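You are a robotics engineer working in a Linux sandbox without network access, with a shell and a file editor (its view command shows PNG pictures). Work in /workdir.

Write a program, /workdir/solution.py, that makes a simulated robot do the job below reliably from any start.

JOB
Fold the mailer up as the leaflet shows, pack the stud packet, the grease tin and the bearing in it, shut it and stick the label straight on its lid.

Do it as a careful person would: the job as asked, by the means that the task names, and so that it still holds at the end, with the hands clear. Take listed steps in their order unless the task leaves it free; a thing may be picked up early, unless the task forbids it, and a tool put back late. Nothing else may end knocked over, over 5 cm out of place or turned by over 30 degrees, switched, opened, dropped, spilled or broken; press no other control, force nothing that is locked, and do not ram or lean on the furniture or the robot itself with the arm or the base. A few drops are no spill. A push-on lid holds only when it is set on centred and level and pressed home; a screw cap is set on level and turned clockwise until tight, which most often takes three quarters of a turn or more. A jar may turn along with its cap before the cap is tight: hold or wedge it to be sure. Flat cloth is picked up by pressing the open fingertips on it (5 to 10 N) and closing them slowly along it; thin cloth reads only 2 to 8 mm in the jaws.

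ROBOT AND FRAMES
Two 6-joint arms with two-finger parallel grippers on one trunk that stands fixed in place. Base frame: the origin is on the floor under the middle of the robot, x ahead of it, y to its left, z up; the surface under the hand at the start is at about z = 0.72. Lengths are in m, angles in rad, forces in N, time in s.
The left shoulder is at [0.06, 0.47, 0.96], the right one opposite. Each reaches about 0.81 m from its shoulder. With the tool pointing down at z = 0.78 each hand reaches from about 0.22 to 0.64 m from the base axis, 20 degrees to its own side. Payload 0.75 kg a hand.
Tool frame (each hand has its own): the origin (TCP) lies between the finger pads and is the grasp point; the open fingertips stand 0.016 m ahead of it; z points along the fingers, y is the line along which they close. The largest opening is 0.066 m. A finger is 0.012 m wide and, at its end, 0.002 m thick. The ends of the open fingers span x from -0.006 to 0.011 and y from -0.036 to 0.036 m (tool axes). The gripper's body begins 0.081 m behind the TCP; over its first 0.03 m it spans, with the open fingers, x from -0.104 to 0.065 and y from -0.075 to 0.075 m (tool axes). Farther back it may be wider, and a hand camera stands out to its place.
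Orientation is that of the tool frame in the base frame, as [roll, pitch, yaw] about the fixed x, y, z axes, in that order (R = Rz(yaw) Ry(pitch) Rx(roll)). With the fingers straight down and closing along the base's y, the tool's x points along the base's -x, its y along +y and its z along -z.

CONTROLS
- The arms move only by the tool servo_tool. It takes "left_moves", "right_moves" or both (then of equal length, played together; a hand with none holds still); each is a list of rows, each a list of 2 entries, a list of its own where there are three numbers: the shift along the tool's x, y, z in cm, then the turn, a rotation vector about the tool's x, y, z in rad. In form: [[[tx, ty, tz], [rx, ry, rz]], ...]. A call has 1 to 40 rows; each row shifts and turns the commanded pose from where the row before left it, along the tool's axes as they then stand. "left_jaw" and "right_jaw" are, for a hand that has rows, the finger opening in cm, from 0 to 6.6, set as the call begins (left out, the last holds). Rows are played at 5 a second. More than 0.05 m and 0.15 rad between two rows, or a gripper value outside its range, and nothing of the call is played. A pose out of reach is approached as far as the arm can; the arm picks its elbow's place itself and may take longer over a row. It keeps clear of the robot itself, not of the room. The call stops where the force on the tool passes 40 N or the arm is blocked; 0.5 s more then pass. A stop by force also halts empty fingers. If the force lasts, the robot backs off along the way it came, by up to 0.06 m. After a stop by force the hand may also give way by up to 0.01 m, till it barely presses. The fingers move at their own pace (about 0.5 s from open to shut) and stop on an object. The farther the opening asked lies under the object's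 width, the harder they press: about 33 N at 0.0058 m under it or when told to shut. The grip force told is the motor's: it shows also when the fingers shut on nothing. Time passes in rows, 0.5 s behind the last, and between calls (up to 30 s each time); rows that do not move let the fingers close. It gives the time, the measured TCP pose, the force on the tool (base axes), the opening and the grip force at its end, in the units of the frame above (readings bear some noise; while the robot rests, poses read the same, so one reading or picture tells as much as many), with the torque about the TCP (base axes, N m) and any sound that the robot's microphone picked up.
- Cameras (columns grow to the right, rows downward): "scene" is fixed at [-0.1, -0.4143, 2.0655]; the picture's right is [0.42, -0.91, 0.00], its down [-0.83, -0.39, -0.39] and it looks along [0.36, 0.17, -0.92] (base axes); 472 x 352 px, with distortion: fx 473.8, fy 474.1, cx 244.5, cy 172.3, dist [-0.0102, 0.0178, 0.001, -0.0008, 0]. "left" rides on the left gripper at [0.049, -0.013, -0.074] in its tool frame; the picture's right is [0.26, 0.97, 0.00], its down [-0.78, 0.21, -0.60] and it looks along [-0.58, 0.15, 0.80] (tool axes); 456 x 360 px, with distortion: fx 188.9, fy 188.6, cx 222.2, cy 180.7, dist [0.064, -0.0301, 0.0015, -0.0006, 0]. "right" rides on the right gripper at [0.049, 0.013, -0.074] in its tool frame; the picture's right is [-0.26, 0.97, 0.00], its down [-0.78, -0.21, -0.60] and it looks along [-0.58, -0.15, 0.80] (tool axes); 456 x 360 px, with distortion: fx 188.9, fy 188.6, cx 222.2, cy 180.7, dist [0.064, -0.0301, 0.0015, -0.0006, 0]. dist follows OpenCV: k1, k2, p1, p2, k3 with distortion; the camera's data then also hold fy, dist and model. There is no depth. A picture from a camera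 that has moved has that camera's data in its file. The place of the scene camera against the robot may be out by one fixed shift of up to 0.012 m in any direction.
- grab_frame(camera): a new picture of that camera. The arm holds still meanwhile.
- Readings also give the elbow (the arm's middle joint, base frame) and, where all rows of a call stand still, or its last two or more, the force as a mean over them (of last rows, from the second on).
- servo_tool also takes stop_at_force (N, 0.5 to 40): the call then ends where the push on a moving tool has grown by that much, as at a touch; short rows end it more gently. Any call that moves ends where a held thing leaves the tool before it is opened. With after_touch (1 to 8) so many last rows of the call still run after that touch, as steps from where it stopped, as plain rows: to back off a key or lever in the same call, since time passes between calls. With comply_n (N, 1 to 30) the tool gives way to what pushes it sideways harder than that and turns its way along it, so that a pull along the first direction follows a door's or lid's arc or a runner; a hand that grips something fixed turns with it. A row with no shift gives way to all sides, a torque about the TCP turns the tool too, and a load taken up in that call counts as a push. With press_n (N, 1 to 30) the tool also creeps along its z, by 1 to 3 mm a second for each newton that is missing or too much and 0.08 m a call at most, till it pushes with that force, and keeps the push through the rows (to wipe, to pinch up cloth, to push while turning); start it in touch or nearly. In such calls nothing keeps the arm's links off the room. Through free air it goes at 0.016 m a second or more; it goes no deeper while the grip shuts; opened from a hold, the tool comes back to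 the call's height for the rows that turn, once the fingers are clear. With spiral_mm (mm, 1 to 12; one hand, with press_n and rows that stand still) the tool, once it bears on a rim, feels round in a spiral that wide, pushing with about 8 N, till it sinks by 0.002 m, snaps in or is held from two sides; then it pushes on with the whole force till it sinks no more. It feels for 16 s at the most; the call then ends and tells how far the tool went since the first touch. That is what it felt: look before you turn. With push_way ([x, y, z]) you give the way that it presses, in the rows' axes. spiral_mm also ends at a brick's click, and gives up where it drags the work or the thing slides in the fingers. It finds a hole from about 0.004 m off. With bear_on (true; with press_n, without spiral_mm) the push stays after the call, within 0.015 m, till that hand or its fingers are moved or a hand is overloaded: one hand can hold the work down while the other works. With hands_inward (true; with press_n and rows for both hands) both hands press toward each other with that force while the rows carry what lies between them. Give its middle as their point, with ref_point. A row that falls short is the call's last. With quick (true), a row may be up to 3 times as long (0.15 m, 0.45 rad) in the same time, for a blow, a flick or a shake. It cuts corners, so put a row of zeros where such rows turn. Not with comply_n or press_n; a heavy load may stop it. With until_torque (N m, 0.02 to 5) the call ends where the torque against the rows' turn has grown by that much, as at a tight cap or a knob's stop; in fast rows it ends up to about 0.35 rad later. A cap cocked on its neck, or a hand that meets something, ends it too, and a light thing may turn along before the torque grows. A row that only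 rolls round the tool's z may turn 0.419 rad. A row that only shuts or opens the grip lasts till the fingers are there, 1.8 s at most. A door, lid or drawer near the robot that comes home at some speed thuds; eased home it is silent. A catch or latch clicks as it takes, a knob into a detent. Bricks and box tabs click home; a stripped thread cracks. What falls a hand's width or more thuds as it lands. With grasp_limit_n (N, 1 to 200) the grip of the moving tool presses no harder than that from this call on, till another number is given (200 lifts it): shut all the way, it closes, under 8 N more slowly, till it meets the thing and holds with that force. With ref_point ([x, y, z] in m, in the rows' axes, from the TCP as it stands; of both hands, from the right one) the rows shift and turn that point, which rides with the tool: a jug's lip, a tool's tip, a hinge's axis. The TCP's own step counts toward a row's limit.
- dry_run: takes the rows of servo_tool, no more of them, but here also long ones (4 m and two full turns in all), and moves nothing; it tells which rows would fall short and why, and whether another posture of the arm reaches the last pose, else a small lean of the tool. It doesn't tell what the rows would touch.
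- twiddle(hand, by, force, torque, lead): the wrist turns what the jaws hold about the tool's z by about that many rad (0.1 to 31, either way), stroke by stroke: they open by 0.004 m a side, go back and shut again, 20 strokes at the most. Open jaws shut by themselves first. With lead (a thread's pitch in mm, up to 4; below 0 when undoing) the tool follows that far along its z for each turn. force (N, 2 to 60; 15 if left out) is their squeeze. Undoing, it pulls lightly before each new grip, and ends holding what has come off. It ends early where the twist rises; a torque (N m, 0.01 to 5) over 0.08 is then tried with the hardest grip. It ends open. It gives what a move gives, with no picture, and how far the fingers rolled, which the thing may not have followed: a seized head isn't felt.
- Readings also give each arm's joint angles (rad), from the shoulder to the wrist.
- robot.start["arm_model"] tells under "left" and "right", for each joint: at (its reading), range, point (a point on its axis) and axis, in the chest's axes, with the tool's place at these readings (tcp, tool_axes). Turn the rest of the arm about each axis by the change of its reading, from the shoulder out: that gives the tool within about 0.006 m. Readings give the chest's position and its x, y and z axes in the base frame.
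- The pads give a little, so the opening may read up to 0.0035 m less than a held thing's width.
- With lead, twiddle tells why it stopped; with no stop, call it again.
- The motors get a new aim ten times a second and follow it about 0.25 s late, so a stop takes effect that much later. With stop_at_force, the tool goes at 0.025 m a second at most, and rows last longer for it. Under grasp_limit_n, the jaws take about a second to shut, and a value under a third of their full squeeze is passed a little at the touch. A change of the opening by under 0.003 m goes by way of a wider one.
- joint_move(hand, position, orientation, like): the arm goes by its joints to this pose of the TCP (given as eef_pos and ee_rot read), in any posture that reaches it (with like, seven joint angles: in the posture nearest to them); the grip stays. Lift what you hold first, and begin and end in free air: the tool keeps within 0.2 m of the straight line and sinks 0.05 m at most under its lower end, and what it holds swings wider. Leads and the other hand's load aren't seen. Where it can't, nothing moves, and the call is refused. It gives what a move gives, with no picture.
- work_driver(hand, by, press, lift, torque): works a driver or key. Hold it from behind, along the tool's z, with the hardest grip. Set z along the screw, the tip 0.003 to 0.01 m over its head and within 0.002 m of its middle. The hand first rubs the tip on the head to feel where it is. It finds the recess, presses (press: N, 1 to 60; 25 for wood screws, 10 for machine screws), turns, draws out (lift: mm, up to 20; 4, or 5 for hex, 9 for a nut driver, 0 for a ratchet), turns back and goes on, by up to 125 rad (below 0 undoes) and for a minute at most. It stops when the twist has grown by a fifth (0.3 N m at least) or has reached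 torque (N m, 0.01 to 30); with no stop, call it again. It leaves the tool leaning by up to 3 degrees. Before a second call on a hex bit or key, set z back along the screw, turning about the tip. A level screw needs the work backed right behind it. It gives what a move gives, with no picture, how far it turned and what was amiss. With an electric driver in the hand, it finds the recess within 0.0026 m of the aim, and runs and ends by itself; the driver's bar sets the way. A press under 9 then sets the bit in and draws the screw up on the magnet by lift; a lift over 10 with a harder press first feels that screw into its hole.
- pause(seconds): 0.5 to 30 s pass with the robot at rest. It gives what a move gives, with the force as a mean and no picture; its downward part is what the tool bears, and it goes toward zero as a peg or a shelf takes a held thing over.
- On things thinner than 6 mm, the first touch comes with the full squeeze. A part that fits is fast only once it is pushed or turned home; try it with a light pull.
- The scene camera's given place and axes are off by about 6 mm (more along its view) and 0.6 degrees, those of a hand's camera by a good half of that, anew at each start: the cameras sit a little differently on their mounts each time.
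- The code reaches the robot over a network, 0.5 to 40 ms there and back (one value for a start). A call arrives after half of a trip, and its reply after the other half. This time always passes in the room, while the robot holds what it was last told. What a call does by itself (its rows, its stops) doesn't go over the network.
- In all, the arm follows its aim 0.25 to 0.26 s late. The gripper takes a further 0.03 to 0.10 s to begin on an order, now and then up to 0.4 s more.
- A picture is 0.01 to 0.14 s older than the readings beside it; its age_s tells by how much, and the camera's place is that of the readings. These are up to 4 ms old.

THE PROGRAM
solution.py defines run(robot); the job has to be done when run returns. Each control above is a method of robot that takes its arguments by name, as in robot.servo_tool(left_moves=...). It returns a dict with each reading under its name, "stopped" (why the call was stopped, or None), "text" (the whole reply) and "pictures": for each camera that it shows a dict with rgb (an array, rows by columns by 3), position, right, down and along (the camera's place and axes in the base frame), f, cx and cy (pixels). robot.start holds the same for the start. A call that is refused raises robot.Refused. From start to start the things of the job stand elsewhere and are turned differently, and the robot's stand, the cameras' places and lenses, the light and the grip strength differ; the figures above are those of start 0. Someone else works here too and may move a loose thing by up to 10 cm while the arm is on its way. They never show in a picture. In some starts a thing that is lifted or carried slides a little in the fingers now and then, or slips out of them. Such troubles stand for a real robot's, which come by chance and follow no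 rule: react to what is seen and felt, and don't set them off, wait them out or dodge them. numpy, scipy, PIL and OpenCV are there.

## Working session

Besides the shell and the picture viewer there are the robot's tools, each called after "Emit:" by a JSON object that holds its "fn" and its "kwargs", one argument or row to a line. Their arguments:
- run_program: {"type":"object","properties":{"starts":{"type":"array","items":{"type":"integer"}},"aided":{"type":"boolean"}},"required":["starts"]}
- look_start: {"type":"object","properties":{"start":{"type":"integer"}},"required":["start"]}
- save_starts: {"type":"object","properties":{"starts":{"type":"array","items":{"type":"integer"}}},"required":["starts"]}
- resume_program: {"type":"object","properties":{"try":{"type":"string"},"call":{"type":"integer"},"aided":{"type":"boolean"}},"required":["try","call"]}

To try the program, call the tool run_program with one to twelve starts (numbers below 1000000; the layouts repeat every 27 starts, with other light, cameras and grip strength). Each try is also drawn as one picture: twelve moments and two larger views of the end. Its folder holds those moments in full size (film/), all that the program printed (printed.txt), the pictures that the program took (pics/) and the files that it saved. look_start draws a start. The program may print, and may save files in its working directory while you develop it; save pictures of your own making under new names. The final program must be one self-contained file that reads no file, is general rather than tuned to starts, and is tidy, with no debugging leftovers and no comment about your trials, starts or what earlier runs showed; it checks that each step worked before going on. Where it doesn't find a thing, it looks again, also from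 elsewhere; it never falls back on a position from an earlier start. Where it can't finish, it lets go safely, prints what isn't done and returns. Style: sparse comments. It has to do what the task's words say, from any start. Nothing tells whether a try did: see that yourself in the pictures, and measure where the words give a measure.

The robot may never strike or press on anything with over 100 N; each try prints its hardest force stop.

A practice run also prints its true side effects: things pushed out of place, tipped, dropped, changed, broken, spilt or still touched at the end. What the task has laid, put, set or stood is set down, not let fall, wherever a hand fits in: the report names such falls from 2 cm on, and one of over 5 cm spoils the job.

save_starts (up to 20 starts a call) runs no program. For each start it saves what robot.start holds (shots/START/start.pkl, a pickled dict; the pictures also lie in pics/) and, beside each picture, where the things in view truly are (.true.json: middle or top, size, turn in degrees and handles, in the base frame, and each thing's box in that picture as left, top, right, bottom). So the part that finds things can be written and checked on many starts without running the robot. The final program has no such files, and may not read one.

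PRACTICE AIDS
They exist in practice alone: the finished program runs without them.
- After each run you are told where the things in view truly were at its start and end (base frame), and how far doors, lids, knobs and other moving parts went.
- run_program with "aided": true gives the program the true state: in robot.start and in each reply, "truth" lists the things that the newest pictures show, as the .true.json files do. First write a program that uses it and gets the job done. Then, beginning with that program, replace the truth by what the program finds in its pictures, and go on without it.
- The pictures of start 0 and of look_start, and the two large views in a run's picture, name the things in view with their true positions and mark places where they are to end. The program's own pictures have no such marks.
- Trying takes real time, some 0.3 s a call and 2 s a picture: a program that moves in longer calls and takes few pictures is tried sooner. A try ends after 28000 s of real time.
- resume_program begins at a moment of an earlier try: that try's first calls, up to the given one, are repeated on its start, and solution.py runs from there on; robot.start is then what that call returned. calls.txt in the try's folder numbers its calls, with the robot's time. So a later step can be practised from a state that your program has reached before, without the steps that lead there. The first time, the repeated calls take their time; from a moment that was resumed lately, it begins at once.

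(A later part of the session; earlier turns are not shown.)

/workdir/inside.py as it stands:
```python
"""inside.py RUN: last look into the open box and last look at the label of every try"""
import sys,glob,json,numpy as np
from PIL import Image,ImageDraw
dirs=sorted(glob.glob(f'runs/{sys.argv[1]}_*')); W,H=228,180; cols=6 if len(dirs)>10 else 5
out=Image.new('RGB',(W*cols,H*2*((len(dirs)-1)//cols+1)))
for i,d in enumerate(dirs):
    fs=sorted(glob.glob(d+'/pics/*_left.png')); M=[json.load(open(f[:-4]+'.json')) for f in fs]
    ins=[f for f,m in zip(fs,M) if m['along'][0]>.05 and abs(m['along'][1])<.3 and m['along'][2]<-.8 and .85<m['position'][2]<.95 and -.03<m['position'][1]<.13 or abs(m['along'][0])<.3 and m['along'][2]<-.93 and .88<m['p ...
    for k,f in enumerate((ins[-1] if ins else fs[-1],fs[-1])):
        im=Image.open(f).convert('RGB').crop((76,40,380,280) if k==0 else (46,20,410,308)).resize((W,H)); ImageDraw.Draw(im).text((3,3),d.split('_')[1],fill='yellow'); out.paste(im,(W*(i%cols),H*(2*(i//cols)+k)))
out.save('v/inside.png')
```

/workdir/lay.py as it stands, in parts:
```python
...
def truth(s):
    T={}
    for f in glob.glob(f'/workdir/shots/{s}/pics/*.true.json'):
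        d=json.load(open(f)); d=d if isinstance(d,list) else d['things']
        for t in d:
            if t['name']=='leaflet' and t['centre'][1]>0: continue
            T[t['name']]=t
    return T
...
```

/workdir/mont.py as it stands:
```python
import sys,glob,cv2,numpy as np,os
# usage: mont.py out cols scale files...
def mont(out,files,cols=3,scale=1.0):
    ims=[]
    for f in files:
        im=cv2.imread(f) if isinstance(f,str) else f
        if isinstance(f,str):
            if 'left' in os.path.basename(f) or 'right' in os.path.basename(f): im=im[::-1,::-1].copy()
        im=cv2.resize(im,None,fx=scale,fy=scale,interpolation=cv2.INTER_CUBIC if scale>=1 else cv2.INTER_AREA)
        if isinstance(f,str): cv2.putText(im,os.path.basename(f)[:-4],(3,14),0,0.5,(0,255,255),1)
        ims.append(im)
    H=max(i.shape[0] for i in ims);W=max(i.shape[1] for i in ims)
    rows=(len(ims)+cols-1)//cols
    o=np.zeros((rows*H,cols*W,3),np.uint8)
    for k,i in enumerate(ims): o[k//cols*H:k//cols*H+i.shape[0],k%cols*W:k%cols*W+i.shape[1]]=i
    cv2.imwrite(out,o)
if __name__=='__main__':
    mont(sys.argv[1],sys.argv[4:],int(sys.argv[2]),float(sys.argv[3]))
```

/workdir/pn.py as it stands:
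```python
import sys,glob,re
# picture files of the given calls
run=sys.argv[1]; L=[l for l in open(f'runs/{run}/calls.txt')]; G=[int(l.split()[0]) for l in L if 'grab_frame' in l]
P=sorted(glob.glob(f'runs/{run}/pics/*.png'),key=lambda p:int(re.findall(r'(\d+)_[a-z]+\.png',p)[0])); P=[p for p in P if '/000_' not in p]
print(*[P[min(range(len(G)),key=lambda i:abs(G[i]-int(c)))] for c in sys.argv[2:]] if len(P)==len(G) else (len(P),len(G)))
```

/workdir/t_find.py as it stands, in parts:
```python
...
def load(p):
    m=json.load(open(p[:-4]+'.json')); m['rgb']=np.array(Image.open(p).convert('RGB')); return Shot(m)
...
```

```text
truly, at the start (base frame, m): mailer middle [0.274, -0.126, 0.721], turned -106.0 degrees; stud packet middle [0.275, 0.254, 0.728], turned 13.0 degrees; mailer inside top [0.278, -0.128, 0.723], turned -106.0 degrees; grease tin middle [0.466, 0.143, 0.728], turned -34.0 degrees; bearing middle [0.38, 0.15, 0.728], turned -147.0 degrees; label middle [0.339, -0.402, 0.795], turned -120.0 degrees; mailer left inner wall middle [0.327, 0.052, 0.721], turned to -0.0 degrees (shut 90.0, open 0.0); mailer back wall middle [0.353, -0.15, 0.721], turned to -0.0 degrees (shut 90.0, open 0.0); mailer right back ear middle [0.321, -0.252, 0.721], turned to 0.0 degrees (shut 90.0, open 0.0); mailer right lid wing middle [0.402, -0.268, 0.721], turned to 0.0 degrees (shut 90.0, open 0.0); mailer lid middle [0.43, -0.172, 0.721], turned to -0.0 degrees (shut 90.0, open 0.0); mailer left wall top middle [0.318, 0.02, 0.721], turned to -0.0 degrees (shut 90.0, open 0.0); mailer right outer wall middle [0.241, -0.241, 0.721], turned to -0.0 degrees (shut 90.0, open 0.0); mailer left outer wall middle [0.308, -0.012, 0.721], turned to -0.0 degrees (shut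 90.0, open 0.0); mailer tuck flap middle [0.504, -0.194, 0.721], turned to -0.0 degrees (shut 90.0, open 0.0); mailer right wall top middle [0.231, -0.273, 0.721], turned to -0.0 degrees (shut 90.0, open 0.0)
truly, at the end (base frame, m): label middle [0.351, 0.025, 0.782], turned -87.0 degrees; mailer right wall top middle [0.355, -0.039, 0.783], turned to 87.8 degrees (shut 90.0, open 0.0); mailer left wall top middle [0.343, 0.131, 0.783], turned to 87.6 degrees (shut 90.0, open 0.0); mailer right outer wall middle [0.355, -0.042, 0.752], turned to 89.5 degrees (shut 90.0, open 0.0); mailer right lid wing middle [0.355, -0.029, 0.758], turned to 93.4 degrees (shut 90.0, open 0.0); mailer right inner wall middle [0.355, -0.035, 0.753], turned to 91.5 degrees (shut 90.0, open 0.0); mailer left outer wall middle [0.343, 0.134, 0.752], turned to 89.5 degrees (shut 90.0, open 0.0); mailer left lid wing middle [0.345, 0.122, 0.758], turned to 93.2 degrees (shut 90.0, open 0.0); mailer left inner wall middle [0.343, 0.127, 0.753], turned to 91.7 degrees (shut 90.0, open 0.0); mailer lid middle [0.349, 0.046, 0.78], turned to 91.4 degrees (shut 90.0, open 0.0); staking punch middle [0.393, 0.436, 0.757], turned -90.0 degrees; mailer back wall middle [0.4, 0.05, 0.752], turned to 91.2 degrees (shut 90.0, open 0.0); mailer front wall middle [0.297, 0.042, 0.752], turned to 88.6 degrees (shut 90.0, open 0.0); staking punch middle [0.393, 0.482, 0.757], turned -90.0 degrees; staking punch middle [0.393, 0.528, 0.757], turned -90.0 degrees; spacer bush middle [0.308, 0.5, 0.731], turned -90.0 degrees
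truly, parts that move: mailer left inner wall turns from 90 (shut) to 0 (open) degrees: -0 at the start, -0 to 116.8 on the way, 91.7 at the end; mailer back wall turns from 90 (shut) to 0 (open) degrees: -0 at the start, -0 to 91.3 on the way, 91.2 at the end; mailer right back ear turns from 90 (shut) to 0 (open) degrees: 0 at the start, -3.7 to 155.1 on the way, 89.5 at the end; mailer right lid wing turns from 90 (shut) to 0 (open) degrees: 0 at the start, -4 to 172 on the way, 93.4 at the end; mailer lid turns from 90 (shut) to 0 (open) degrees: -0 at the start, -3.3 to 91.8 on the way, 91.4 at the end; mailer left wall top turns from 90 (shut) to 0 (open) degrees: -0 at the start, -0.8 to 90.4 on the way, 87.6 at the end; mailer right outer wall turns from 90 (shut) to 0 (open) degrees: -0 at the start, -5.8 to 90.5 on the way, 89.5 at the end; mailer left outer wall turns from 90 (shut) to 0 (open) degrees: -0 at the start, -0.1 to 90.8 on the way, 89.5 at the end

start 79: the program ran to its end; ended at 1202 s after 648 calls; force stops 0; side effects: none; picture: runs/096_start79/film.png
truly, at the start (base frame, m): mailer middle [0.341, -0.088, 0.721], turned -121.0 degrees; stud packet middle [0.311, 0.148, 0.728], turned -71.0 degrees; mailer inside top [0.344, -0.09, 0.723], turned -121.0 degrees; grease tin middle [0.562, 0.012, 0.728], turned 122.0 degrees; bearing middle [0.427, 0.239, 0.728], turned -169.0 degrees; label middle [0.389, -0.446, 0.795], turned -71.0 degrees; mailer left front ear middle [0.327, 0.046, 0.721], turned to -0.0 degrees (shut 90.0, open 0.0); mailer left wall top middle [0.42, 0.043, 0.721], turned to -0.0 degrees (shut 90.0, open 0.0); mailer left outer wall middle [0.402, 0.014, 0.721], turned to -0.0 degrees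 (shut 90.0, open 0.0); mailer left inner wall middle [0.437, 0.071, 0.721], turned to -0.0 degrees (shut 90.0, open 0.0); mailer front wall middle [0.271, -0.046, 0.721], turned to 0.0 degrees (shut 90.0, open 0.0); mailer left back ear middle [0.465, -0.038, 0.721], turned to 0.0 degrees (shut 90.0, open 0.0); mailer right outer wall middle [0.279, -0.19, 0.721], turned to -0.0 degrees (shut 90.0, open 0.0); mailer right back ear middle [0.354, -0.222, 0.721], turned to 0.0 degrees (shut 90.0, open 0.0); mailer back wall middle [0.411, -0.131, 0.721], turned to -0.0 degrees (shut 90.0, open 0.0); mailer right wall top middle [0.262, -0.219, 0.721], turned to -0.0 degrees (shut 90.0, open 0.0)
truly, at the end (base frame, m): mailer middle [0.347, 0.05, 0.721], turned -83.0 degrees; label middle [0.349, 0.029, 0.782], turned -83.0 degrees; mailer right wall top middle [0.357, -0.035, 0.782], turned to 94.7 degrees (shut 90.0, open 0.0); mailer left wall top middle [0.337, 0.134, 0.783], turned to 83.8 degrees (shut 90.0, open 0.0); mailer right outer wall middle [0.357, -0.038, 0.752], turned to 89.6 degrees (shut 90.0, open 0.0); mailer right lid wing middle [0.357, -0.025, 0.758], turned to 94.8 degrees (shut 90.0, open 0.0); mailer right inner wall middle [0.356, -0.031, 0.752], turned to 84.6 degrees (shut 90.0, open 0.0); mailer left outer wall middle [0.336, 0.138, 0.752], turned to 89.6 degrees (shut 90.0, open 0.0); mailer left lid wing middle [0.339, 0.125, 0.758], turned to 94.5 degrees (shut 90.0, open 0.0); mailer left inner wall middle [0.337, 0.131, 0.754], turned to 95.4 degrees (shut 90.0, open 0.0); mailer lid middle [0.347, 0.05, 0.78], turned to 91.5 degrees (shut 90.0, open 0.0); mailer back wall middle [0.397, 0.056, 0.752], turned to 91.1 degrees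 (shut 90.0, open 0.0); mailer tuck flap middle [0.298, 0.044, 0.751], turned to 88.0 degrees (shut 90.0, open 0.0); mailer front wall middle [0.295, 0.044, 0.752], turned to 89.1 degrees (shut 90.0, open 0.0); spacer bush middle [0.358, 0.5, 0.731], turned -90.0 degrees; label feeder middle [0.431, -0.431, 0.757], turned -71.0 degrees
truly, parts that move: mailer left front ear turns from 90 (shut) to 0 (open) degrees: -0 at the start, -11.8 to 172 on the way, 89.4 at the end; mailer left wall top turns from 90 (shut) to 0 (open) degrees: -0 at the start, -0.7 to 88.3 on the way, 83.8 at the end; mailer left outer wall turns from 90 (shut) to 0 (open) degrees: -0 at the start, -0.1 to 91.4 on the way, 89.6 at the end; mailer left inner wall turns from 90 (shut) to 0 (open) degrees: -0 at the start, -0 to 115.2 on the way, 95.4 at the end; mailer front wall turns from 90 (shut) to 0 (open) degrees: 0 at the start, 0 to 140.6 on the way, 89.1 at the end; mailer left back ear turns from 90 (shut) to 0 (open) degrees: 0 at the start, -4.1 to 162.3 on the way, 89.5 at the end; mailer right outer wall turns from 90 (shut) to 0 (open) degrees: -0 at the start, -3.6 to 90.5 on the way, 89.6 at the end; mailer right back ear turns from 90 (shut) to 0 (open) degrees: 0 at the start, -4.1 to 154.3 on the way, 89.5 at the end

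start 60: the program ran to its end; ended at 1206 s after 657 calls; force stops 0; side effects: none; picture: runs/096_start60/film.png
truly, at the start (base frame, m): mailer middle [0.312, -0.102, 0.721], turned -86.0 degrees; stud packet middle [0.523, 0.162, 0.728], turned -160.0 degrees; mailer inside top [0.316, -0.101, 0.723], turned -86.0 degrees; grease tin middle [0.499, 0.242, 0.728], turned 135.0 degrees; bearing middle [0.362, 0.25, 0.728], turned -27.0 degrees; label middle [0.251, -0.509, 0.795], turned -72.0 degrees; mailer left inner wall middle [0.298, 0.083, 0.721], turned to -0.0 degrees (shut 90.0, open 0.0); mailer left wall top middle [0.3, 0.051, 0.721], turned to -0.0 degrees (shut 90.0, open 0.0); mailer left back ear middle [0.384, 0.012, 0.721], turned to 0.0 degrees (shut 90.0, open 0.0); mailer left outer wall middle [0.303, 0.017, 0.721], turned to -0.0 degrees (shut 90.0, open 0.0); mailer left lid wing middle [0.466, 0.01, 0.721], turned to 0.0 degrees (shut 90.0, open 0.0); mailer right outer wall middle [0.321, -0.22, 0.721], turned to -0.0 degrees (shut 90.0, open 0.0); mailer right back ear middle [0.401, -0.203, 0.721], turned to 0.0 degrees (shut 90.0, open 0.0); mailer back wall middle [0.394, -0.095, 0.721], turned to -0.0 degrees (shut 90.0, open 0.0); mailer right front ear middle [0.24, -0.215, 0.721], turned to -0.0 degrees (shut 90.0, open 0.0); mailer right wall top middle [0.324, -0.254, 0.721], turned to -0.0 degrees (shut 90.0, open 0.0)
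truly, at the end (base frame, m): mailer middle [0.348, 0.053, 0.721], turned -88.0 degrees; label middle [0.35, 0.033, 0.782], turned -88.0 degrees; mailer right wall top middle [0.351, -0.032, 0.783], turned to 87.4 degrees (shut 90.0, open 0.0); mailer left wall top middle [0.346, 0.138, 0.783], turned to 89.2 degrees (shut 90.0, open 0.0); mailer right outer wall middle [0.351, -0.035, 0.752], turned to 89.6 degrees (shut 90.0, open 0.0); mailer right lid wing middle [0.352, -0.022, 0.758], turned to 93.5 degrees (shut 90.0, open 0.0); mailer right inner wall middle [0.35, -0.028, 0.753], turned to 91.9 degrees (shut 90.0, open 0.0); mailer left lid wing middle [0.347, 0.129, 0.758], turned to 94.4 degrees (shut 90.0, open 0.0); mailer left inner wall middle [0.346, 0.135, 0.753], turned to 90.1 degrees (shut 90.0, open 0.0); mailer lid middle [0.348, 0.053, 0.78], turned to 91.4 degrees (shut 90.0, open 0.0); mailer back wall middle [0.399, 0.055, 0.752], turned to 91.3 degrees (shut 90.0, open 0.0); mailer tuck flap middle [0.299, 0.052, 0.751], turned to 88.2 degrees (shut 90.0, open 0.0); mailer front wall middle [0.296, 0.052, 0.752], turned to 89.0 degrees (shut 90.0, open 0.0); spacer bush middle [0.358, 0.5, 0.731], turned -90.0 degrees; punch plate middle [0.258, 0.51, 0.746], turned -90.0 degrees; spacer bush middle [0.358, 0.57, 0.731], turned -90.0 degrees
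truly, parts that move: mailer left inner wall turns from 90 (shut) to 0 (open) degrees: -0 at the start, -0 to 111.8 on the way, 90.1 at the end; mailer left wall top turns from 90 (shut) to 0 (open) degrees: -0 at the start, -0.8 to 91.9 on the way, 89.2 at the end; mailer left back ear turns from 90 (shut) to 0 (open) degrees: 0 at the start, -4.1 to 161.7 on the way, 89.5 at the end; mailer left outer wall turns from 90 (shut) to 0 (open) degrees: -0 at the start, -0.1 to 90.5 on the way, 89.5 at the end; mailer left lid wing turns from 90 (shut) to 0 (open) degrees: 0 at the start, -16.6 to 172 on the way, 94.4 at the end; mailer right outer wall turns from 90 (shut) to 0 (open) degrees: -0 at the start, -3.4 to 90.4 on the way, 89.6 at the end; mailer right back ear turns from 90 (shut) to 0 (open) degrees: 0 at the start, -4.1 to 156 on the way, 89.5 at the end; mailer back wall turns from 90 (shut) to 0 (open) degrees: -0 at the start, -0.1 to 91.3 on the way, 91.3 at the end

start 75: the program ran to its end; ended at 1185 s after 652 calls; force stops 0; side effects: none; picture: runs/096_start75/film.png
truly, at the start (base frame, m): mailer middle [0.258, -0.075, 0.721], turned -103.0 degrees; stud packet middle [0.277, 0.275, 0.728], turned 90.0 degrees; mailer inside top [0.262, -0.076, 0.723], turned -103.0 degrees; grease tin middle [0.48, 0.131, 0.728], turned 3.0 degrees; bearing middle [0.392, 0.319, 0.728], turned 155.0 degrees; label middle [0.228, -0.466, 0.795], turned -53.0 degrees; mailer left inner wall middle [0.3, 0.106, 0.721], turned to -0.0 degrees (shut 90.0, open 0.0); mailer back wall middle [0.338, -0.094, 0.721], turned to -0.0 degrees (shut 90.0, open 0.0); mailer left wall top middle [0.292, 0.073, 0.721], turned to -0.0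 degrees (shut 90.0, open 0.0); mailer right back ear middle [0.312, -0.198, 0.721], turned to 0.0 degrees (shut 90.0, open 0.0); mailer lid middle [0.416, -0.112, 0.721], turned to -0.0 degrees (shut 90.0, open 0.0); mailer left outer wall middle [0.285, 0.04, 0.721], turned to -0.0 degrees (shut 90.0, open 0.0); mailer right lid wing middle [0.393, -0.209, 0.721], turned to 0.0 degrees (shut 90.0, open 0.0); mailer right outer wall middle [0.231, -0.191, 0.721], turned to -0.0 degrees (shut 90.0, open 0.0); mailer left back ear middle [0.36, 0.011, 0.721], turned to 0.0 degrees (shut 90.0, open 0.0); mailer right wall top middle [0.223, -0.224, 0.721], turned to -0.0 degrees (shut 90.0, open 0.0)
truly, at the end (base frame, m): label middle [0.347, 0.03, 0.782], turned -88.0 degrees; mailer right wall top middle [0.348, -0.035, 0.783], turned to 87.9 degrees (shut 90.0, open 0.0); mailer left wall top middle [0.342, 0.135, 0.783], turned to 87.9 degrees (shut 90.0, open 0.0); mailer right outer wall middle [0.348, -0.038, 0.752], turned to 89.5 degrees (shut 90.0, open 0.0); mailer right lid wing middle [0.349, -0.025, 0.758], turned to 94.6 degrees (shut 90.0, open 0.0); mailer right inner wall middle [0.348, -0.031, 0.753], turned to 91.4 degrees (shut 90.0, open 0.0); mailer left outer wall middle [0.342, 0.139, 0.752], turned to 89.5 degrees (shut 90.0, open 0.0); mailer left lid wing middle [0.344, 0.125, 0.758], turned to 94.7 degrees (shut 90.0, open 0.0); mailer left inner wall middle [0.342, 0.131, 0.753], turned to 91.4 degrees (shut 90.0, open 0.0); mailer lid middle [0.345, 0.05, 0.78], turned to 91.4 degrees (shut 90.0, open 0.0); mailer back wall middle [0.396, 0.052, 0.752], turned to 91.2 degrees (shut 90.0, open 0.0); mailer tuck flap middle [0.296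, 0.049, 0.751], turned to 88.1 degrees (shut 90.0, open 0.0); mailer front wall middle [0.293, 0.048, 0.752], turned to 88.9 degrees (shut 90.0, open 0.0); spacer bush middle [0.308, 0.55, 0.731], turned -90.0 degrees; label feeder middle [0.265, -0.439, 0.757], turned -54.0 degrees; leaflet middle [0.549, -0.477, 0.863], turned -88.0 degrees
truly, parts that move: mailer left inner wall turns from 90 (shut) to 0 (open) degrees: -0 at the start, -0 to 110.1 on the way, 91.4 at the end; mailer back wall turns from 90 (shut) to 0 (open) degrees: -0 at the start, -0 to 91.3 on the way, 91.2 at the end; mailer left wall top turns from 90 (shut) to 0 (open) degrees: -0 at the start, -1 to 91.5 on the way, 87.9 at the end; mailer right back ear turns from 90 (shut) to 0 (open) degrees: 0 at the start, -4.2 to 154.8 on the way, 89.5 at the end; mailer lid turns from 90 (shut) to 0 (open) degrees: -0 at the start, -2.8 to 91.4 on the way, 91.4 at the end; mailer left outer wall turns from 90 (shut) to 0 (open) degrees: -0 at the start, -0.1 to 90.8 on the way, 89.5 at the end; mailer right lid wing turns from 90 (shut) to 0 (open) degrees: 0 at the start, -1.9 to 172 on the way, 94.6 at the end; mailer right outer wall turns from 90 (shut) to 0 (open) degrees: -0 at the start, -1.8 to 90.5 on the way, 89.5 at the end

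start 72: the program ran to its end; ended at 1220 s after 661 calls; force stops 0; side effects: none; picture: runs/096_start72/film.png
truly, at the start (base frame, m): mailer middle [0.274, -0.11, 0.721], turned -110.0 degrees; stud packet middle [0.51, 0.053, 0.728], turned 8.0 degrees; mailer inside top [0.278, -0.112, 0.723], turned -110.0 degrees; grease tin middle [0.42, 0.308, 0.728], turned -88.0 degrees; bearing middle [0.242, 0.115, 0.728], turned 168.0 degrees; label middle [0.233, -0.448, 0.795], turned -99.0 degrees; mailer left inner wall middle [0.339, 0.064, 0.721], turned to -0.0 degrees (shut 90.0, open 0.0); mailer left wall top middle [0.328, 0.033, 0.721], turned to -0.0 degrees (shut 90.0, open 0.0); mailer left outer wall middle [0.316, 0.001, 0.721], turned to -0.0 degrees (shut 90.0, open 0.0); mailer left front ear middle [0.237, 0.019, 0.721], turned to -0.0 degrees (shut 90.0, open 0.0); mailer left back ear middle [0.387, -0.038, 0.721], turned to 0.0 degrees (shut 90.0, open 0.0); mailer back wall middle [0.351, -0.139, 0.721], turned to -0.0 degrees (shut 90.0, open 0.0); mailer right lid wing middle [0.392, -0.26, 0.721], turned to 0.0 degrees (shut 90.0, open 0.0); mailer lid middle [0.427, -0.167, 0.721], turned to -0.0 degrees (shut 90.0, open 0.0); mailer right back ear middle [0.312, -0.239, 0.721], turned to 0.0 degrees (shut 90.0, open 0.0); mailer tuck flap middle [0.498, -0.194, 0.721], turned to -0.0 degrees (shut 90.0, open 0.0)
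truly, at the end (base frame, m): label middle [0.348, 0.026, 0.782], turned 95.0 degrees; mailer right wall top middle [0.353, -0.037, 0.783], turned to 86.9 degrees (shut 90.0, open 0.0); mailer left wall top middle [0.342, 0.133, 0.783], turned to 87.5 degrees (shut 90.0, open 0.0); mailer right outer wall middle [0.353, -0.041, 0.752], turned to 89.5 degrees (shut 90.0, open 0.0); mailer right lid wing middle [0.354, -0.027, 0.758], turned to 94.7 degrees (shut 90.0, open 0.0); mailer right inner wall middle [0.353, -0.034, 0.753], turned to 92.4 degrees (shut 90.0, open 0.0); mailer left lid wing middle [0.344, 0.123, 0.758], turned to 93.3 degrees (shut 90.0, open 0.0); mailer left inner wall middle [0.343, 0.129, 0.753], turned to 91.8 degrees (shut 90.0, open 0.0); mailer lid middle [0.348, 0.048, 0.78], turned to 91.4 degrees (shut 90.0, open 0.0); mailer back wall middle [0.398, 0.051, 0.752], turned to 91.3 degrees (shut 90.0, open 0.0); mailer tuck flap middle [0.299, 0.045, 0.751], turned to 88.2 degrees (shut 90.0, open 0.0); mailer front wall middle [0.296, 0.044, 0.752], turned to 88.8 degrees (shut 90.0, open 0.0); spacer bush middle [0.358, 0.5, 0.731], turned -90.0 degrees; punch plate middle [0.258, 0.51, 0.746], turned -90.0 degrees; label feeder middle [0.278, -0.456, 0.757], turned -99.0 degrees; spacer bush middle [0.358, 0.57, 0.731], turned -90.0 degrees
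truly, parts that move: mailer left inner wall turns from 90 (shut) to 0 (open) degrees: -0 at the start, -0 to 114.1 on the way, 91.8 at the end; mailer left wall top turns from 90 (shut) to 0 (open) degrees: -0 at the start, -1.2 to 91.1 on the way, 87.5 at the end; mailer left outer wall turns from 90 (shut) to 0 (open) degrees: -0 at the start, -0.1 to 90.7 on the way, 89.5 at the end; mailer left front ear turns from 90 (shut) to 0 (open) degrees: -0 at the start, -13 to 172 on the way, 89.4 at the end; mailer left back ear turns from 90 (shut) to 0 (open) degrees: 0 at the start, -4.8 to 163.6 on the way, 89.5 at the end; mailer back wall turns from 90 (shut) to 0 (open) degrees: -0 at the start, -0 to 91.3 on the way, 91.3 at the end; mailer right lid wing turns from 90 (shut) to 0 (open) degrees: 0 at the start, -6.2 to 172 on the way, 94.7 at the end; mailer lid turns from 90 (shut) to 0 (open) degrees: -0 at the start, -3 to 91.4 on the way, 91.4 at the end

start 80: the program ran to its end; ended at 1283 s after 690 calls; force stops 0; side effects: none; picture: runs/096_start80/film.png
truly, at the start (base frame, m): mailer middle [0.263, -0.113, 0.721], turned -96.0 degrees; stud packet middle [0.523, 0.064, 0.728], turned -93.0 degrees; mailer inside top [0.267, -0.113, 0.723], turned -96.0 degrees; grease tin middle [0.322, 0.217, 0.728], turned -59.0 degrees; bearing middle [0.452, 0.058, 0.728], turned 53.0 degrees; label middle [0.287, -0.48, 0.795], turned -115.0 degrees; mailer left inner wall middle [0.282, 0.072, 0.721], turned to -0.0 degrees (shut 90.0, open 0.0); mailer left wall top middle [0.279, 0.039, 0.721], turned to -0.0 degrees (shut 90.0, open 0.0); mailer left outer wall middle [0.275, 0.006, 0.721], turned to -0.0 degrees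 (shut 90.0, open 0.0); mailer left back ear middle [0.354, -0.014, 0.721], turned to 0.0 degrees (shut 90.0, open 0.0); mailer left lid wing middle [0.435, -0.031, 0.721], turned to 0.0 degrees (shut 90.0, open 0.0); mailer left front ear middle [0.194, 0.003, 0.721], turned to -0.0 degrees (shut 90.0, open 0.0); mailer right back ear middle [0.332, -0.228, 0.721], turned to 0.0 degrees (shut 90.0, open 0.0); mailer right lid wing middle [0.414, -0.228, 0.721], turned to 0.0 degrees (shut 90.0, open 0.0); mailer back wall middle [0.345, -0.121, 0.721], turned to -0.0 degrees (shut 90.0, open 0.0); mailer right outer wall middle [0.251, -0.231, 0.721], turned to -0.0 degrees (shut 90.0, open 0.0)
truly, at the end (base frame, m): mailer middle [0.346, 0.042, 0.721], turned -89.0 degrees; label middle [0.345, 0.022, 0.782], turned -89.0 degrees; mailer right wall top middle [0.347, -0.043, 0.783], turned to 89.3 degrees (shut 90.0, open 0.0); mailer left wall top middle [0.345, 0.127, 0.783], turned to 90.1 degrees (shut 90.0, open 0.0); mailer right outer wall middle [0.347, -0.046, 0.752], turned to 89.5 degrees (shut 90.0, open 0.0); mailer right lid wing middle [0.348, -0.033, 0.758], turned to 94.6 degrees (shut 90.0, open 0.0); mailer right inner wall middle [0.347, -0.039, 0.753], turned to 90.0 degrees (shut 90.0, open 0.0); mailer left outer wall middle [0.345, 0.131, 0.752], turned to 89.5 degrees (shut 90.0, open 0.0); mailer left lid wing middle [0.346, 0.115, 0.758], turned to 99.9 degrees (shut 90.0, open 0.0); mailer left inner wall middle [0.345, 0.124, 0.753], turned to 89.2 degrees (shut 90.0, open 0.0); mailer lid middle [0.346, 0.042, 0.78], turned to 91.5 degrees (shut 90.0, open 0.0); mailer back wall middle [0.397, 0.043, 0.752], turned to 91.2 degrees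 (shut 90.0, open 0.0); mailer tuck flap middle [0.297, 0.042, 0.751], turned to 88.1 degrees (shut 90.0, open 0.0); mailer front wall middle [0.294, 0.042, 0.752], turned to 88.8 degrees (shut 90.0, open 0.0); spacer bush middle [0.358, 0.5, 0.731], turned -90.0 degrees; punch plate middle [0.258, 0.51, 0.746], turned -90.0 degrees
truly, parts that move: mailer left inner wall turns from 90 (shut) to 0 (open) degrees: -0 at the start, -0 to 115.2 on the way, 89.2 at the end; mailer left wall top turns from 90 (shut) to 0 (open) degrees: -0 at the start, -0.7 to 93.7 on the way, 90.1 at the end; mailer left outer wall turns from 90 (shut) to 0 (open) degrees: -0 at the start, -0.1 to 90.5 on the way, 89.5 at the end; mailer left back ear turns from 90 (shut) to 0 (open) degrees: 0 at the start, -5.4 to 163.8 on the way, 89.5 at the end; mailer left lid wing turns from 90 (shut) to 0 (open) degrees: 0 at the start, -15.1 to 172 on the way, 99.9 at the end; mailer left front ear turns from 90 (shut) to 0 (open) degrees: -0 at the start, -11.1 to 172 on the way, 89.4 at the end; mailer right back ear turns from 90 (shut) to 0 (open) degrees: 0 at the start, -5.4 to 157.3 on the way, 89.5 at the end; mailer right lid wing turns from 90 (shut) to 0 (open) degrees: 0 at the start, -6.8 to 172 on the way, 94.6 at the end
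```

```bash
cd /workdir && cp solution.py old/solution_096.py; python3 inside.py 096; cat runs/096_*/printed.txt; for d in runs/095_* runs/096_*; do echo $d $(grep joint_move $d/calls.txt | tail -n +3 | awk '{print $1"@"$2}' | tr '\n' ' '); done | awk 'NF>1'; grep -n "def lock_side" -A42 src/d_fold.py
```

```text
runs/095_start61 242@442.0 245@445.8 258@467.0 261@470.8 332@605.5 335@609.3 667@1203.9 670@1207.4 679@1218.6 682@1221.2 691@1230.7 694@1232.9 702@1240.9 705@1243.1
runs/096_start63 493@909.4 496@912.2
runs/096_start80 59@81.9 62@84.2
365:    def lock_side(self, arm, hold):
366-        hinges = outer, _, inner = [(name, arm.side) for name in ("outer", "top", "inner")]
367-        folds, holder, clicks = self.mailer.folds, self.other(arm), self.clicks
368-
369-        def step():
370-            self.start_flap(arm, inner, (215, -22), 0, 270, 0, 59, 9, 15)
371-            way_off = hold(holder)
372-            if folds[outer] > 80:
373-                self.go(arm, OFF_SIDE_WALL[::-1], 20, 30)
374-            if folds[outer] > 80 or (folds[outer] > 20 or self.scoop_side(arm)) and self.roll_side(arm):
375-                folds.update(zip(hinges, SIDE_STATES[0]))
376-                self.click_side(arm)
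377-                self.press_side(arm)
378-            self.go(holder, way_off[0], jaw=holder.opening + 14)
379-            self.go(holder, way_off[1:])
380-
381-        def locked():
382-            self.look()
383-            if folds[outer] < 85 or self.clicks == clicks:
384-                self.look(among=[dict(zip(hinges, angles)) for angles in SIDE_STATES], views=[FROM_FRONT])
385-            return folds[outer] > 80 and self.clicks > clicks
386-
387-        self.attempt(f"the {arm.name} side wall hasn't locked", step, locked, 5)
388-        self.mailer.fix({name: 88 for name in hinges + [("front ear", arm.side), ("back ear", arm.side)]})
389-
390-    def crease_tuck(self):
391-        left, right = self.arms
392-        wall, grasp = (30, -53, 38, -35, 0, 180), full((40, 63.3, 198.4, -85, 0, 0))
393-        arc = unwound([swung(grasp, (0, 61.3, 162.4), U, a) for a in np.linspace(0, 125, 13)])
394-        self.go(left, [shifted(wall, 130, 0, 70), shifted(wall, 35, 0, 40), wall], 15, 30)
395-        self.grip(left, 0)
396-        self.go(left, pushing(wall, 0, 0, -12))
397-        self.go(right, [(165, 20, 185, -62, 0, 130), shifted(grasp, 110)], jaw=40)
398-        self.go(right, grasp, 15)
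399-        self.grip(right, 0)
400-        self.go(right, arc[1:])
401-        self.go(right, arc[11:6:-1])
402-        self.grip(right, 24)
403-        self.go(right, [shifted(arc[7], 120), (170, 30, 165, -62, 0, 180)], 15)
404-        self.go(left, wall, jaw=24)
405-        self.go(left, [shifted(wall, 35, 0, 40), shifted(wall, 130, 0, 70)])
406-        self.mailer.folds["tuck"] = 64
407-
```

View /workdir/v/inside.png

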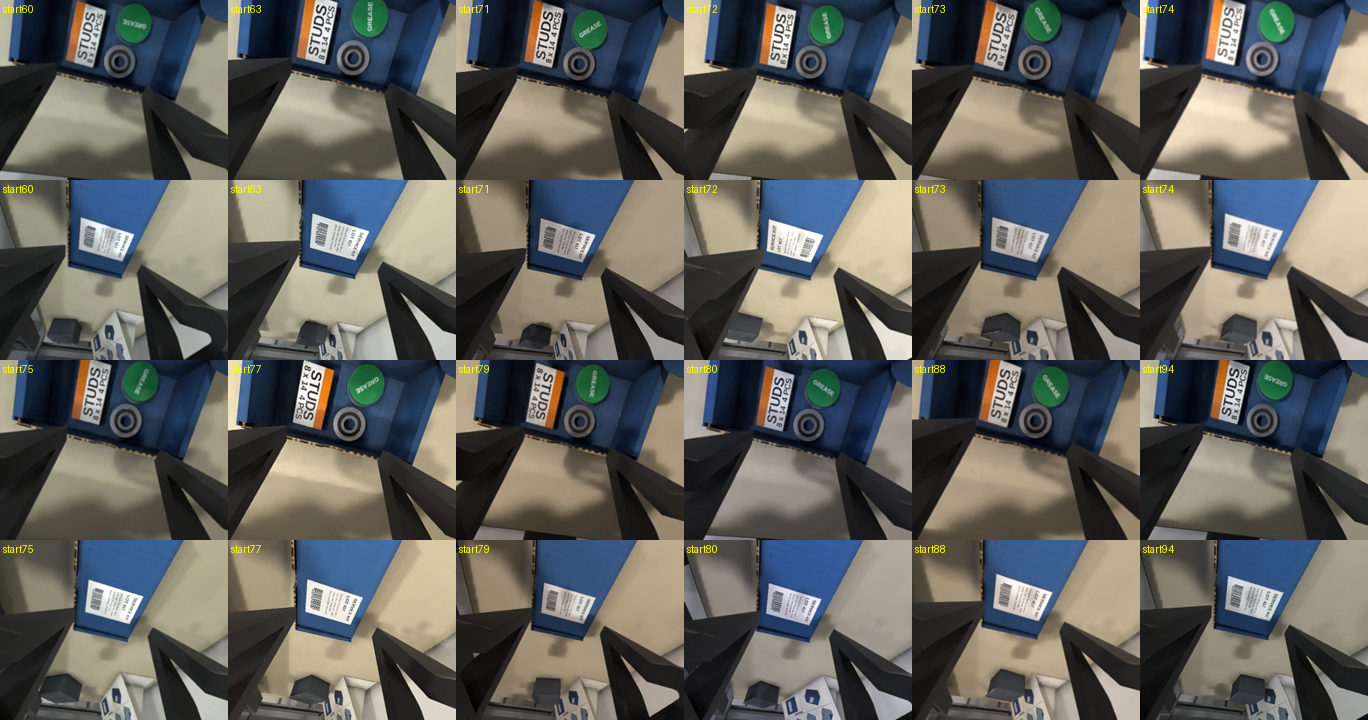

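```bash
cd /workdir && sed -n '222,262p' runs/095_start61/calls.txt | sed 's/ s servo_tool//;s/ s grab_frame/G/' | tr '\n' ';'; echo; echo; sed -n '310,336p' runs/095_start61/calls.txt | sed 's/ s servo_tool//;s/ s grab_frame/G/' | tr '\n' ';'; echo; echo; sed -n '476,497p' runs/096_start63/calls.txt | sed 's/ s servo_tool//;s/ s grab_frame/G/' | tr '\n' ';'; echo; echo; sed -n '44,64p' runs/096_start80/calls.txt | sed 's/ s servo_tool//;s/ s grab_frame/G/' | tr '\n' ';'; echo; sed -n 137,364p src/d_fold.py
```

```text
222 407.5;223 410.1;224 412.0;225 412.9;226 412.9G;227 413.0G;228 417.3;229 418.8;230 420.3;231 422.1;232 426.6;233 427.9;234 429.4 s pause;235 430.1;236 433.0;237 436.0;238 436.9;239 438.1;240 439.7;241 441.2;242 442.0 s joint_move;243 443.6;244 445.1;245 445.8 s joint_move;246 449.4;247 450.3;248 450.3G;249 450.4G;250 454.8;251 456.4;252 457.9;253 460.9;254 461.9;255 463.1;256 464.6;257 466.2;258 467.0 s joint_move;259 468.5;260 470.0;261 470.8 s joint_move;262 474.4;

310 580.6G;311 584.6;312 585.3;313 586.1;314 587.4;315 588.6;316 589.6;317 590.5;318 590.5G;319 591.9;320 592.8;321 593.8;322 593.8G;323 595.7;324 596.4;325 597.1;326 598.1;327 599.5;328 600.2;329 601.4;330 603.0;331 604.7;332 605.5 s joint_move;333 607.0;334 608.6;335 609.3 s joint_move;336 612.2;

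476 885.5;477 885.6G;478 887.9;479 888.8;480 888.8G;481 890.9;482 897.5;483 898.4;484 898.4G;485 900.8;486 901.8;487 901.8G;488 904.9;489 905.8;490 906.5;491 907.9;492 908.6;493 909.4 s joint_move;494 910.7;495 911.4;496 912.2 s joint_move;497 919.0;

44 61.7G;45 64.1;46 65.0;47 65.0G;48 66.9;49 67.8;50 67.8G;51 69.4;52 70.3;53 74.6;54 76.3;55 77.3;56 78.0;57 79.6;58 81.1;59 81.9 s joint_move;60 82.7;61 83.4;62 84.2 s joint_move;63 88.2;64 89.1;
            roll += np.degrees((0.4 - slack) / 66)
        self.grip(arm, 50, squeeze)
        margin = arm.opening - max(length - 1.5, 54)
        correction = 2 if arm.opening < 51 else min(margin - 2.5, 0) / 2
        if margin > 0:
            self.go(arm, [rolled(roll, -1, press, 3) for roll in np.linspace(0, 35, 8)], 3)
            roll = 35
        self.go(arm, rolled(roll, 0, 3), jaw=arm.opening + 4, grasp_limit_n=200)
        self.go(arm, rolled(roll, 3), jaw=66)
        self.go(arm, [rolled(roll, 30), rolled(0, 60)], 15)
        return correction

    def start_flap(self, arm, flap, edge, outward, *pinch):
        def step():
            nonlocal edge
            edge = edge + heading(outward) * self.pinch_up(arm, edge, outward, *pinch)
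            self.mailer.folds[flap] = 10

        if not self.mailer.lifted(flap):
            self.attempt("a flap doesn't lift off the table", step, lambda: self.look(flap) and self.mailer.lifted(flap), 8)

    def push_front(self):
        holder = (30, 42, 4, -40, 0, 90)

        def finger(angle, radius, push, inward=0, drop=0):
            cos, sin = heading(angle)
            return (20, -51.5 - radius * cos, 1.5 + radius * sin - drop, -15, np.interp(angle, (0, 30, 60), (3, 7, 20)), 180,
                    0, inward * cos + push * sin, push * cos - inward * sin)

        self.hold(self.right, holder, 22)
        self.go(self.left, [(20, -119, z, -15, -5, 180) for z in (70, 10)], jaw=0)
        self.go(self.left, (20, -118, 3, -15, -5, 180), 4)
        for path in ([finger(14, 62, 0, 10, 12), finger(30, 62, 7, 10, 12), finger(45, 62, 7, 6, 12), finger(60, 62, 7, 3, 12)],
                     [finger(angle, 45, 8.4) for angle in range(75, 136, 15)]):
            self.work({self.left: path, self.right: [pushing(holder, 0, -0.7 * p[7], -22) for p in path]}, 8)
        self.wait(10)
        away = [finger(125, 45, 7), finger(110, 45, 5), finger(90, 45, 2), finger(60, 45, 0), (20, -80, 110, -15, 20, 180)]
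        self.work({self.left: away, self.right: pushing(holder, 0, 0, -15)}, 15)
        self.go(self.right, [raised(holder, 10), raised(holder, 80)])
        self.mailer.folds["front"] = 83

    def carry_back(self):
        """Fold the back wall by carrying the lid over by its wing."""
        left, right = self.arms
        near, far = (65, 8, 4, -45, 0, 90), (185, 0, 4, -20, 0, 0)
        flat_grasp = np.array([110, 176, 1.5, -90, 0, -90])
        arc = unwound([swung(swung(flat_grasp, (77, 0, 1.5), -V, 40 - angle * 7 / 17), (0, 51.5, 1.5), U, angle) for angle in range(0, 146, 5)])
        under = [on_finger((u, 176, z, -50, 0, -90), 24, Z) for u, z in ((134, 10), (134, 3.5), (120, 3.5))]
        self.hold(right, near, 15)
        self.go(left, [(134, 150, 100, -50, 0, 90), (134, 150, 100, -50, 0, -90), under[0]], jaw=24)
        self.go(left, under[1:] + arc[:1], 5)
        self.grip(left, 0, 12)
        if left.opening < 1:
            raise Failed("the wing isn't in the fingers")
        self.go(left, arc[1:20])
        self.go(left, arc[18:7:-1])
        self.go(right, [shifted(near, 5, 0, 11), shifted(near, 85, 0, 56)], 15)
        self.hold(right, far, 22, 66)
        self.go(left, arc[9:25])
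        self.go(left, arc[25:])
        self.wait(10)
        self.go(left, arc[28:14:-1])
        self.grip(left, 40)
        self.mailer.folds.update({"back": 75, "lid": 1, ("wing", -1): 2})
        self.go(left, [shifted(arc[15], 5, 0, 45), shifted(arc[15], 45, 0, 70), (210, 30, 170, -40, 0, 180)])
        self.go(right, [raised(far, 5), raised(far, 60)])

    def raise_wall(self, wall, angle, fold, flap, *pinch):
        folds = self.mailer.folds

        def step():
            self.start_flap(self.left, flap, *pinch)
            fold()

        self.attempt(f"the {wall} wall isn't up", step, lambda: self.look(wall) and folds[wall] > angle)

    def raise_walls(self):
        self.raise_wall("front", 72, self.push_front, "front", (30, -111.5), -90, 180, -10, 59, 11, 20)
        self.bring_to(NEAR_STATION)
        self.raise_wall("back", 62, self.carry_back, ("wing", -1), (128, 168), 0, 90, 20, 51, 8, 15)
        self.bring_to(STATION)

    def pinch_front_ear(self, arm):
        """Sweep a front ear round with one finger and pinch it against its wall."""
        def jaws(angle, radius=32, behind=4, force=0):
            ahead = heading(angle + 90)
            return np.r_[(85, -75) + radius * heading(angle) - behind * ahead, 28, -44, 0, 174, force * ahead]

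        pinch = (52, -50, 28, -44, 0, 174)
        self.go(arm, [raised(jaws(0, 70, 22), 10), jaws(0, behind=20)], 20, 40)
        self.go(arm, [jaws(0)] + [jaws(angle, force=3) for angle in np.linspace(15, 90, 6)] + [jaws(135, 45, 0, 2)], 8)
        self.go(arm, pinch, jaw=0)
        self.wait(1)
        self.go(arm, shifted(pinch, 0, 6), jaw=40)
        self.go(arm, [jaws(90, behind=6), jaws(70, behind=20), raised(jaws(70, behind=70), 10)], 12)
        self.mailer.folds["front ear", arm.side] = 92

    def sweep_back_ear(self, arm):
        cos, sin = heading(self.mailer.folds["back"])
        root, inward = np.array([85, 51.5 + 20 * cos, 1.5 + 20 * sin]), np.array([0, -sin, cos])

        def finger(angle, radius=36, behind=6, force=0):
            along, ahead = (np.array([U, inward]).T @ heading(a) for a in (angle, angle + 90))
            yaw = np.interp(angle, (60, 160), (0, -18))
            return np.r_[root + along * radius - ahead * behind, -58 * heading(yaw), 90 + yaw, ahead * force]

        self.go(arm, [(180, 0, 70, -50, 0, 120), shifted(finger(0, 62, 18), 0, 0, 8, 6), finger(0, behind=16)], 20, 0)
        self.go(arm, [finger(0)] + [finger(angle, force=3) for angle in np.linspace(15, 90, 6)], 8)
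        self.go(arm, [finger(angle, force=3) for angle in np.linspace(105, 162, 5)], 8)
        self.wait(6)
        self.go(arm, [finger(140, force=2), finger(115, force=1), finger(90, behind=10), finger(70, behind=20), shifted(finger(70, behind=55), 0, 0, 18, 8)], 15)
        self.mailer.folds["back ear", arm.side] = 88
        self.mailer.folds["back"] -= 6

    def fold_ears(self, arm):
        holder, floor = self.other(arm), (45, -15, 4, -10, 5, 270)
        ears = {("front ear", arm.side): self.pinch_front_ear, ("back ear", arm.side): self.sweep_back_ear}
        above = [shifted(floor, 115, 0, 106), raised(floor, 106)]

        def unfolded():
            return [ear for ear in ears if self.mailer.folds[ear] < 65]

        def step():
            self.work({holder: above, arm: (190, -40, 80, -44, 0, 174)})
            self.hold(holder, floor, 20)
            for ear in unfolded():
                ears[ear](arm)
            self.work({holder: [raised(floor, 6)] + above[::-1], arm: (190, 0, 90, -50, 0, 120)})

        self.attempt("an ear isn't folded in", step, lambda: self.look(*ears) and not unfolded())

    def hold_ears(self, arm):
        """Press on a side's ears and draw them together until the walls stand upright. Tells the way off."""
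        def walls():
            return np.array([self.mailer.folds["front"], self.mailer.folds["back"]])

        def ends():
            return 51.5 + (42.5, -46) @ heading(walls())

        def pose(force):
            level = full((70, np.diff(spread)[0] / 2, heights.mean(), -60, 0, 180))
            return pushing(swung(level, level[:3], U, np.clip(bearing((spread.sum(), *np.diff(heights))), -18, 10)), 0, 0, -force)

        spread, heights = 33 + ends() - ends().mean(), np.array([61.0, 61])
        self.go(arm, [shifted(pose(0), 90, 0, 45), raised(pose(0), 12)], jaw=66)
        self.settle(arm, 1.5)
        self.go(arm, [pose(0), pose(14)], 5)
        for _ in range(7):
            missing = np.clip(88 - walls(), -4, 9)
            if np.abs(missing).max() < 2.8:
                break
            spread, heights = np.maximum(spread - 0.9 * missing, ends() - 4), heights - 0.4 * np.minimum(missing, 5)
            self.go(arm, pose(18), jaw=spread.sum())
            self.mailer.folds.update(zip(("front", "back"), walls() + missing))
            self.look(arms=[self.other(arm)])
        return [pose(0), (80, -10, 88, -60, 0, 180), (170, -20, 100, -40, 0, 180)]

    def hold_side(self, arm):
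        """Grip a finished side wall. Tells the way off."""
        self.go(arm, OFF_SIDE_WALL[::-1], 20, 30)
        self.grip(arm, 0)
        self.go(arm, pushing(SIDE_WALL, -2, 0, -20))
        self.look(arms=[self.other(arm)])
        return OFF_SIDE_WALL

    def scoop_side(self, arm):
        """Get the fingers under a side's lifted edge and swing the whole side up. Tells whether it came freely."""
        def fingers(u, z, push_u=0, push_z=0):
            return u, -18, z, -21, 0, 180, push_u, 0, push_z

        self.go(arm, [fingers(226, 70), fingers(224, 10)], jaw=40)
        self.settle(arm, 1.5)
        self.go(arm, [fingers(221, 4), fingers(*on_side(6, 0, 4))], 3)
        self.go(arm, [fingers(*on_side(angle, 2, inward)) for angle, inward in ((12, 4), (20, 4), (35, 4), (50, 3), (65, 1), (78, 0))], 8)
        free = arm.lag() < 10
        self.go(arm, [fingers(*on_side(60, 1)), fingers(*on_side(40, 0)), fingers(225, 60)], 15)
        self.mailer.folds.update({("outer", arm.side): 29, ("inner", arm.side): 15})
        self.look(("outer", arm.side), arms=[arm])
        return free and self.mailer.folds["outer", arm.side] > 20

    def roll_side(self, arm):
        """Roll a raised side over the ears with the inner finger and close the fingers round it. Tells whether it went in."""
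        def finger(u, z, push_u=0, push_z=0, lean=8):
            return on_finger((u, -15, z, -lean, np.interp(u, (120, 200), (13, 0)), 270, push_u, 0, push_z), 66, U)

        self.go(arm, [finger(225, 130), finger(215, 50)], jaw=66)
        if self.mailer.folds["outer", arm.side] < 42:
            self.go(arm, [finger(*on_side(angle)) for angle in (30, 50, 65)], 8)
            if arm.lag() > 10:
                self.go(arm, [finger(*on_side(40, 0)), finger(225, 80)], 15)
                return False
            self.go(arm, [finger(*on_side(80)), finger(84, 112, -3), finger(66, 108, -3, -1)], 8)
        else:
            self.go(arm, [finger(145, 35), finger(104, 52, -4), finger(94, 68, -4)], 8)
        self.go(arm, [finger(84, 80, -3, -1), finger(77, 76, -9, -8), finger(72, 68, -5, -14, lean=4)], 5)
        for stage in ((70, 58, 3, -12), (70, 45, 8, -5), (72, 28, 7, -2)):
            self.go(arm, finger(*stage, lean=0), 5)
            if arm.pose()[2] > stage[1] + 13:
                self.go(arm, [finger(80, 85), finger(110, 95), finger(190, 130)], 10)
                return False
        for jaw in (66, 56, 46, 36, 26):
            self.go(arm, shifted(SIDE_WALL, jaw / 2 - 16), jaw=jaw)
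        return True

    def click_side(self, arm):
        """Pinch a rolled side and rock it until its tab clicks home."""
        def rocked(lean, force=0):
            return pushing(shifted(SIDE_WALL, np.clip(lean / 5, -2, 1), 0, 0, lean), -force, 0, -force)

        clicks = self.clicks
        for _ in range(3):
            self.go(arm, shifted(SIDE_WALL, -4), 8, 0)
            self.go(arm, rocked(-10))
            self.go(arm, rocked(5, 5))
            self.go(arm, rocked(11, 8))
            if self.clicks > clicks:
                break
            self.go(arm, shifted(SIDE_WALL, -2), jaw=26)
        self.go(arm, SIDE_WALL, jaw=30)
        self.go(arm, OFF_SIDE_WALL)

    def press_side(self, arm):
        lean = (-55, 0, 180)
        self.go(arm, [(160, 0, 105, *lean), (72, 0, 78, *lean)], jaw=20)
        for force in (10, 18, 26):
            self.go(arm, [(72, 0, 62, *lean, 0, 0, -force)], 5)
        self.go(arm, [(72, 0, 62, *lean), (80, 0, 85, *lean), (170, -20, 100, -40, 0, 180)], 15)
```

```bash
cd /workdir && sed -n 60,99p src/d_fold.py; python3 - <<'P'
import json,subprocess,lay,numpy as np
for c in ((226,227),(248,249),(264,265)):
    P=subprocess.check_output(['python3','pn.py','095_start61',*map(str,c)],text=True).split()
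    print(c,np.mean([json.load(open(p[:-4]+'.json'))['position'] for p in P],0).round(3))
print(lay.truth(7)['label feeder'])
R=[]
for k in range(27):
    t=lay.truth(k).get('label feeder')
    if t:
        x,y,a=lay.xy(t); a=np.radians(a); sx,sy=np.array(t['size'][:2])*500
        R.append((round(y+abs(np.sin(a))*sx+abs(np.cos(a))*sy),k,round(x)))
print(sorted(R)[::-1][:8])
P
for r in 085_start7 089_start34 090_start46 085_start19; do grep -E "look#(2|3[0-3])[0-9]+ " runs/$r/out.txt | grep -oE '\([0-9]+ -?[0-9]+ -[0-9]+\) e' | tr -d 'e\n'; echo; done; python3 mont.py v/a.png 3 1 $(python3 pn.py 095_start61 226 248 264)
```

```text
    def slide(self):
        """Slide the flat blank toward its station under two fingertips, turning it by 40 degrees at most."""
        start = self.mailer.place
        start[2] = -90 + wrap(start[2] + 90)
        angle = np.clip(-90 - start[2], -40, 40)
        end = self.station if abs(angle) < 40 else np.r_[(400, -10) - 33 * heading(start[2] + angle + 90), start[2] + angle]
        paths = {}
        for arm in self.arms:
            spot = np.r_[(0, 20) - 85 * arm.side * heading(90 - start[2] - angle / 2), 3]
            tips = [carry(flat(*place), spot) for place in np.linspace(start, end, 4)]
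            lean_x = np.interp(tips[0][0], (240, 400), (-10, 10))
            lean_y = arm.side * np.interp(arm.side * tips[0][1], (100, 250), (22, 50))
            paths[arm] = [full((*tip, lean_x, lean_y, 0)) for tip in tips]
        self.move({arm: [raised(path[0], 90), raised(path[0], 9)] for arm, path in paths.items()}, jaws=dict.fromkeys(self.arms, 0))
        self.move({arm: [path[0], pushing(path[0], 0, 0, -8)] for arm, path in paths.items()}, 4)
        self.move({arm: [pushing(p, *(3 * unit(path[-1] - path[0])[:2]), -8) for p in path] for arm, path in paths.items()}, 10)
        self.move({arm: [path[-1], raised(path[-1], 60)] for arm, path in paths.items()}, 15)
        self.mailer.place = end.copy()

    def tow(self):
        """Draw the mailer to its station by its front wall."""
        cos, sin = heading(self.mailer.folds["front"])
        grasp = (26, -51.5 - 44 * cos, 1.5 + 44 * sin, -8, 0, 180)
        way = [shifted(grasp, 120, -20, 80, -10, 15), shifted(grasp, 0, -12, 45, 0, 18), shifted(grasp, 0, 0, 20, 0, 8), grasp]
        self.go(self.left, way, 15, 30)
        self.grip(self.left, 0)
        self.mailer.place = self.station.copy()
        self.go(self.left, raised(grasp, 1), 12)
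        self.grip(self.left, 30)
        self.go(self.left, way[::-1])

    def least_y(self):
        """How far to the right the label feeder lets the mailer lie."""
        return min(carry(flat(*self.things["label"]), 45 * V)[1], -340) + 415

    def bring_to(self, station):
        self.station = np.maximum(station, (0, self.least_y(), -90))
        step = self.tow if self.mailer.folds["front"] > 50 else self.slide
        self.achieve("the mailer can't be put in place", step, lambda: self.look() and self.at_station((8, 12, 3.5)), 9)

(226, 227) [0.367 0.008 0.941]
(248, 249) [0.365 0.008 0.942]
(264, 265) [0.365 0.012 0.942]
(314 64 -90) (371 68 -90) (372 71 -90) (371 69 -89) (369 71 -89) (369 73 -89) (370 73 -89) (371 74 -89) (371 80 -89) 
(318 73 -91) (316 70 -90) (376 76 -90) (375 79 -90) (374 77 -91) (372 78 -90) (372 80 -90) (373 80 -90) (373 82 -90) (376 87 -90) 
(318 40 -90) (377 23 -90) (377 24 -90) (377 22 -91) (373 24 -89) (374 25 -90) (375 25 -90) (375 26 -90) (377 32 -91) (374 26 -92) 
(318 40 -90) (375 22 -90) (373 23 -90) (373 20 -91) (369 24 -89) (370 26 -89) (370 26 -89) (371 27 -89) (373 33 -90) Traceback (most recent call last):
  File "<stdin>", line 5, in <module>
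KeyError: 'label feeder'
```

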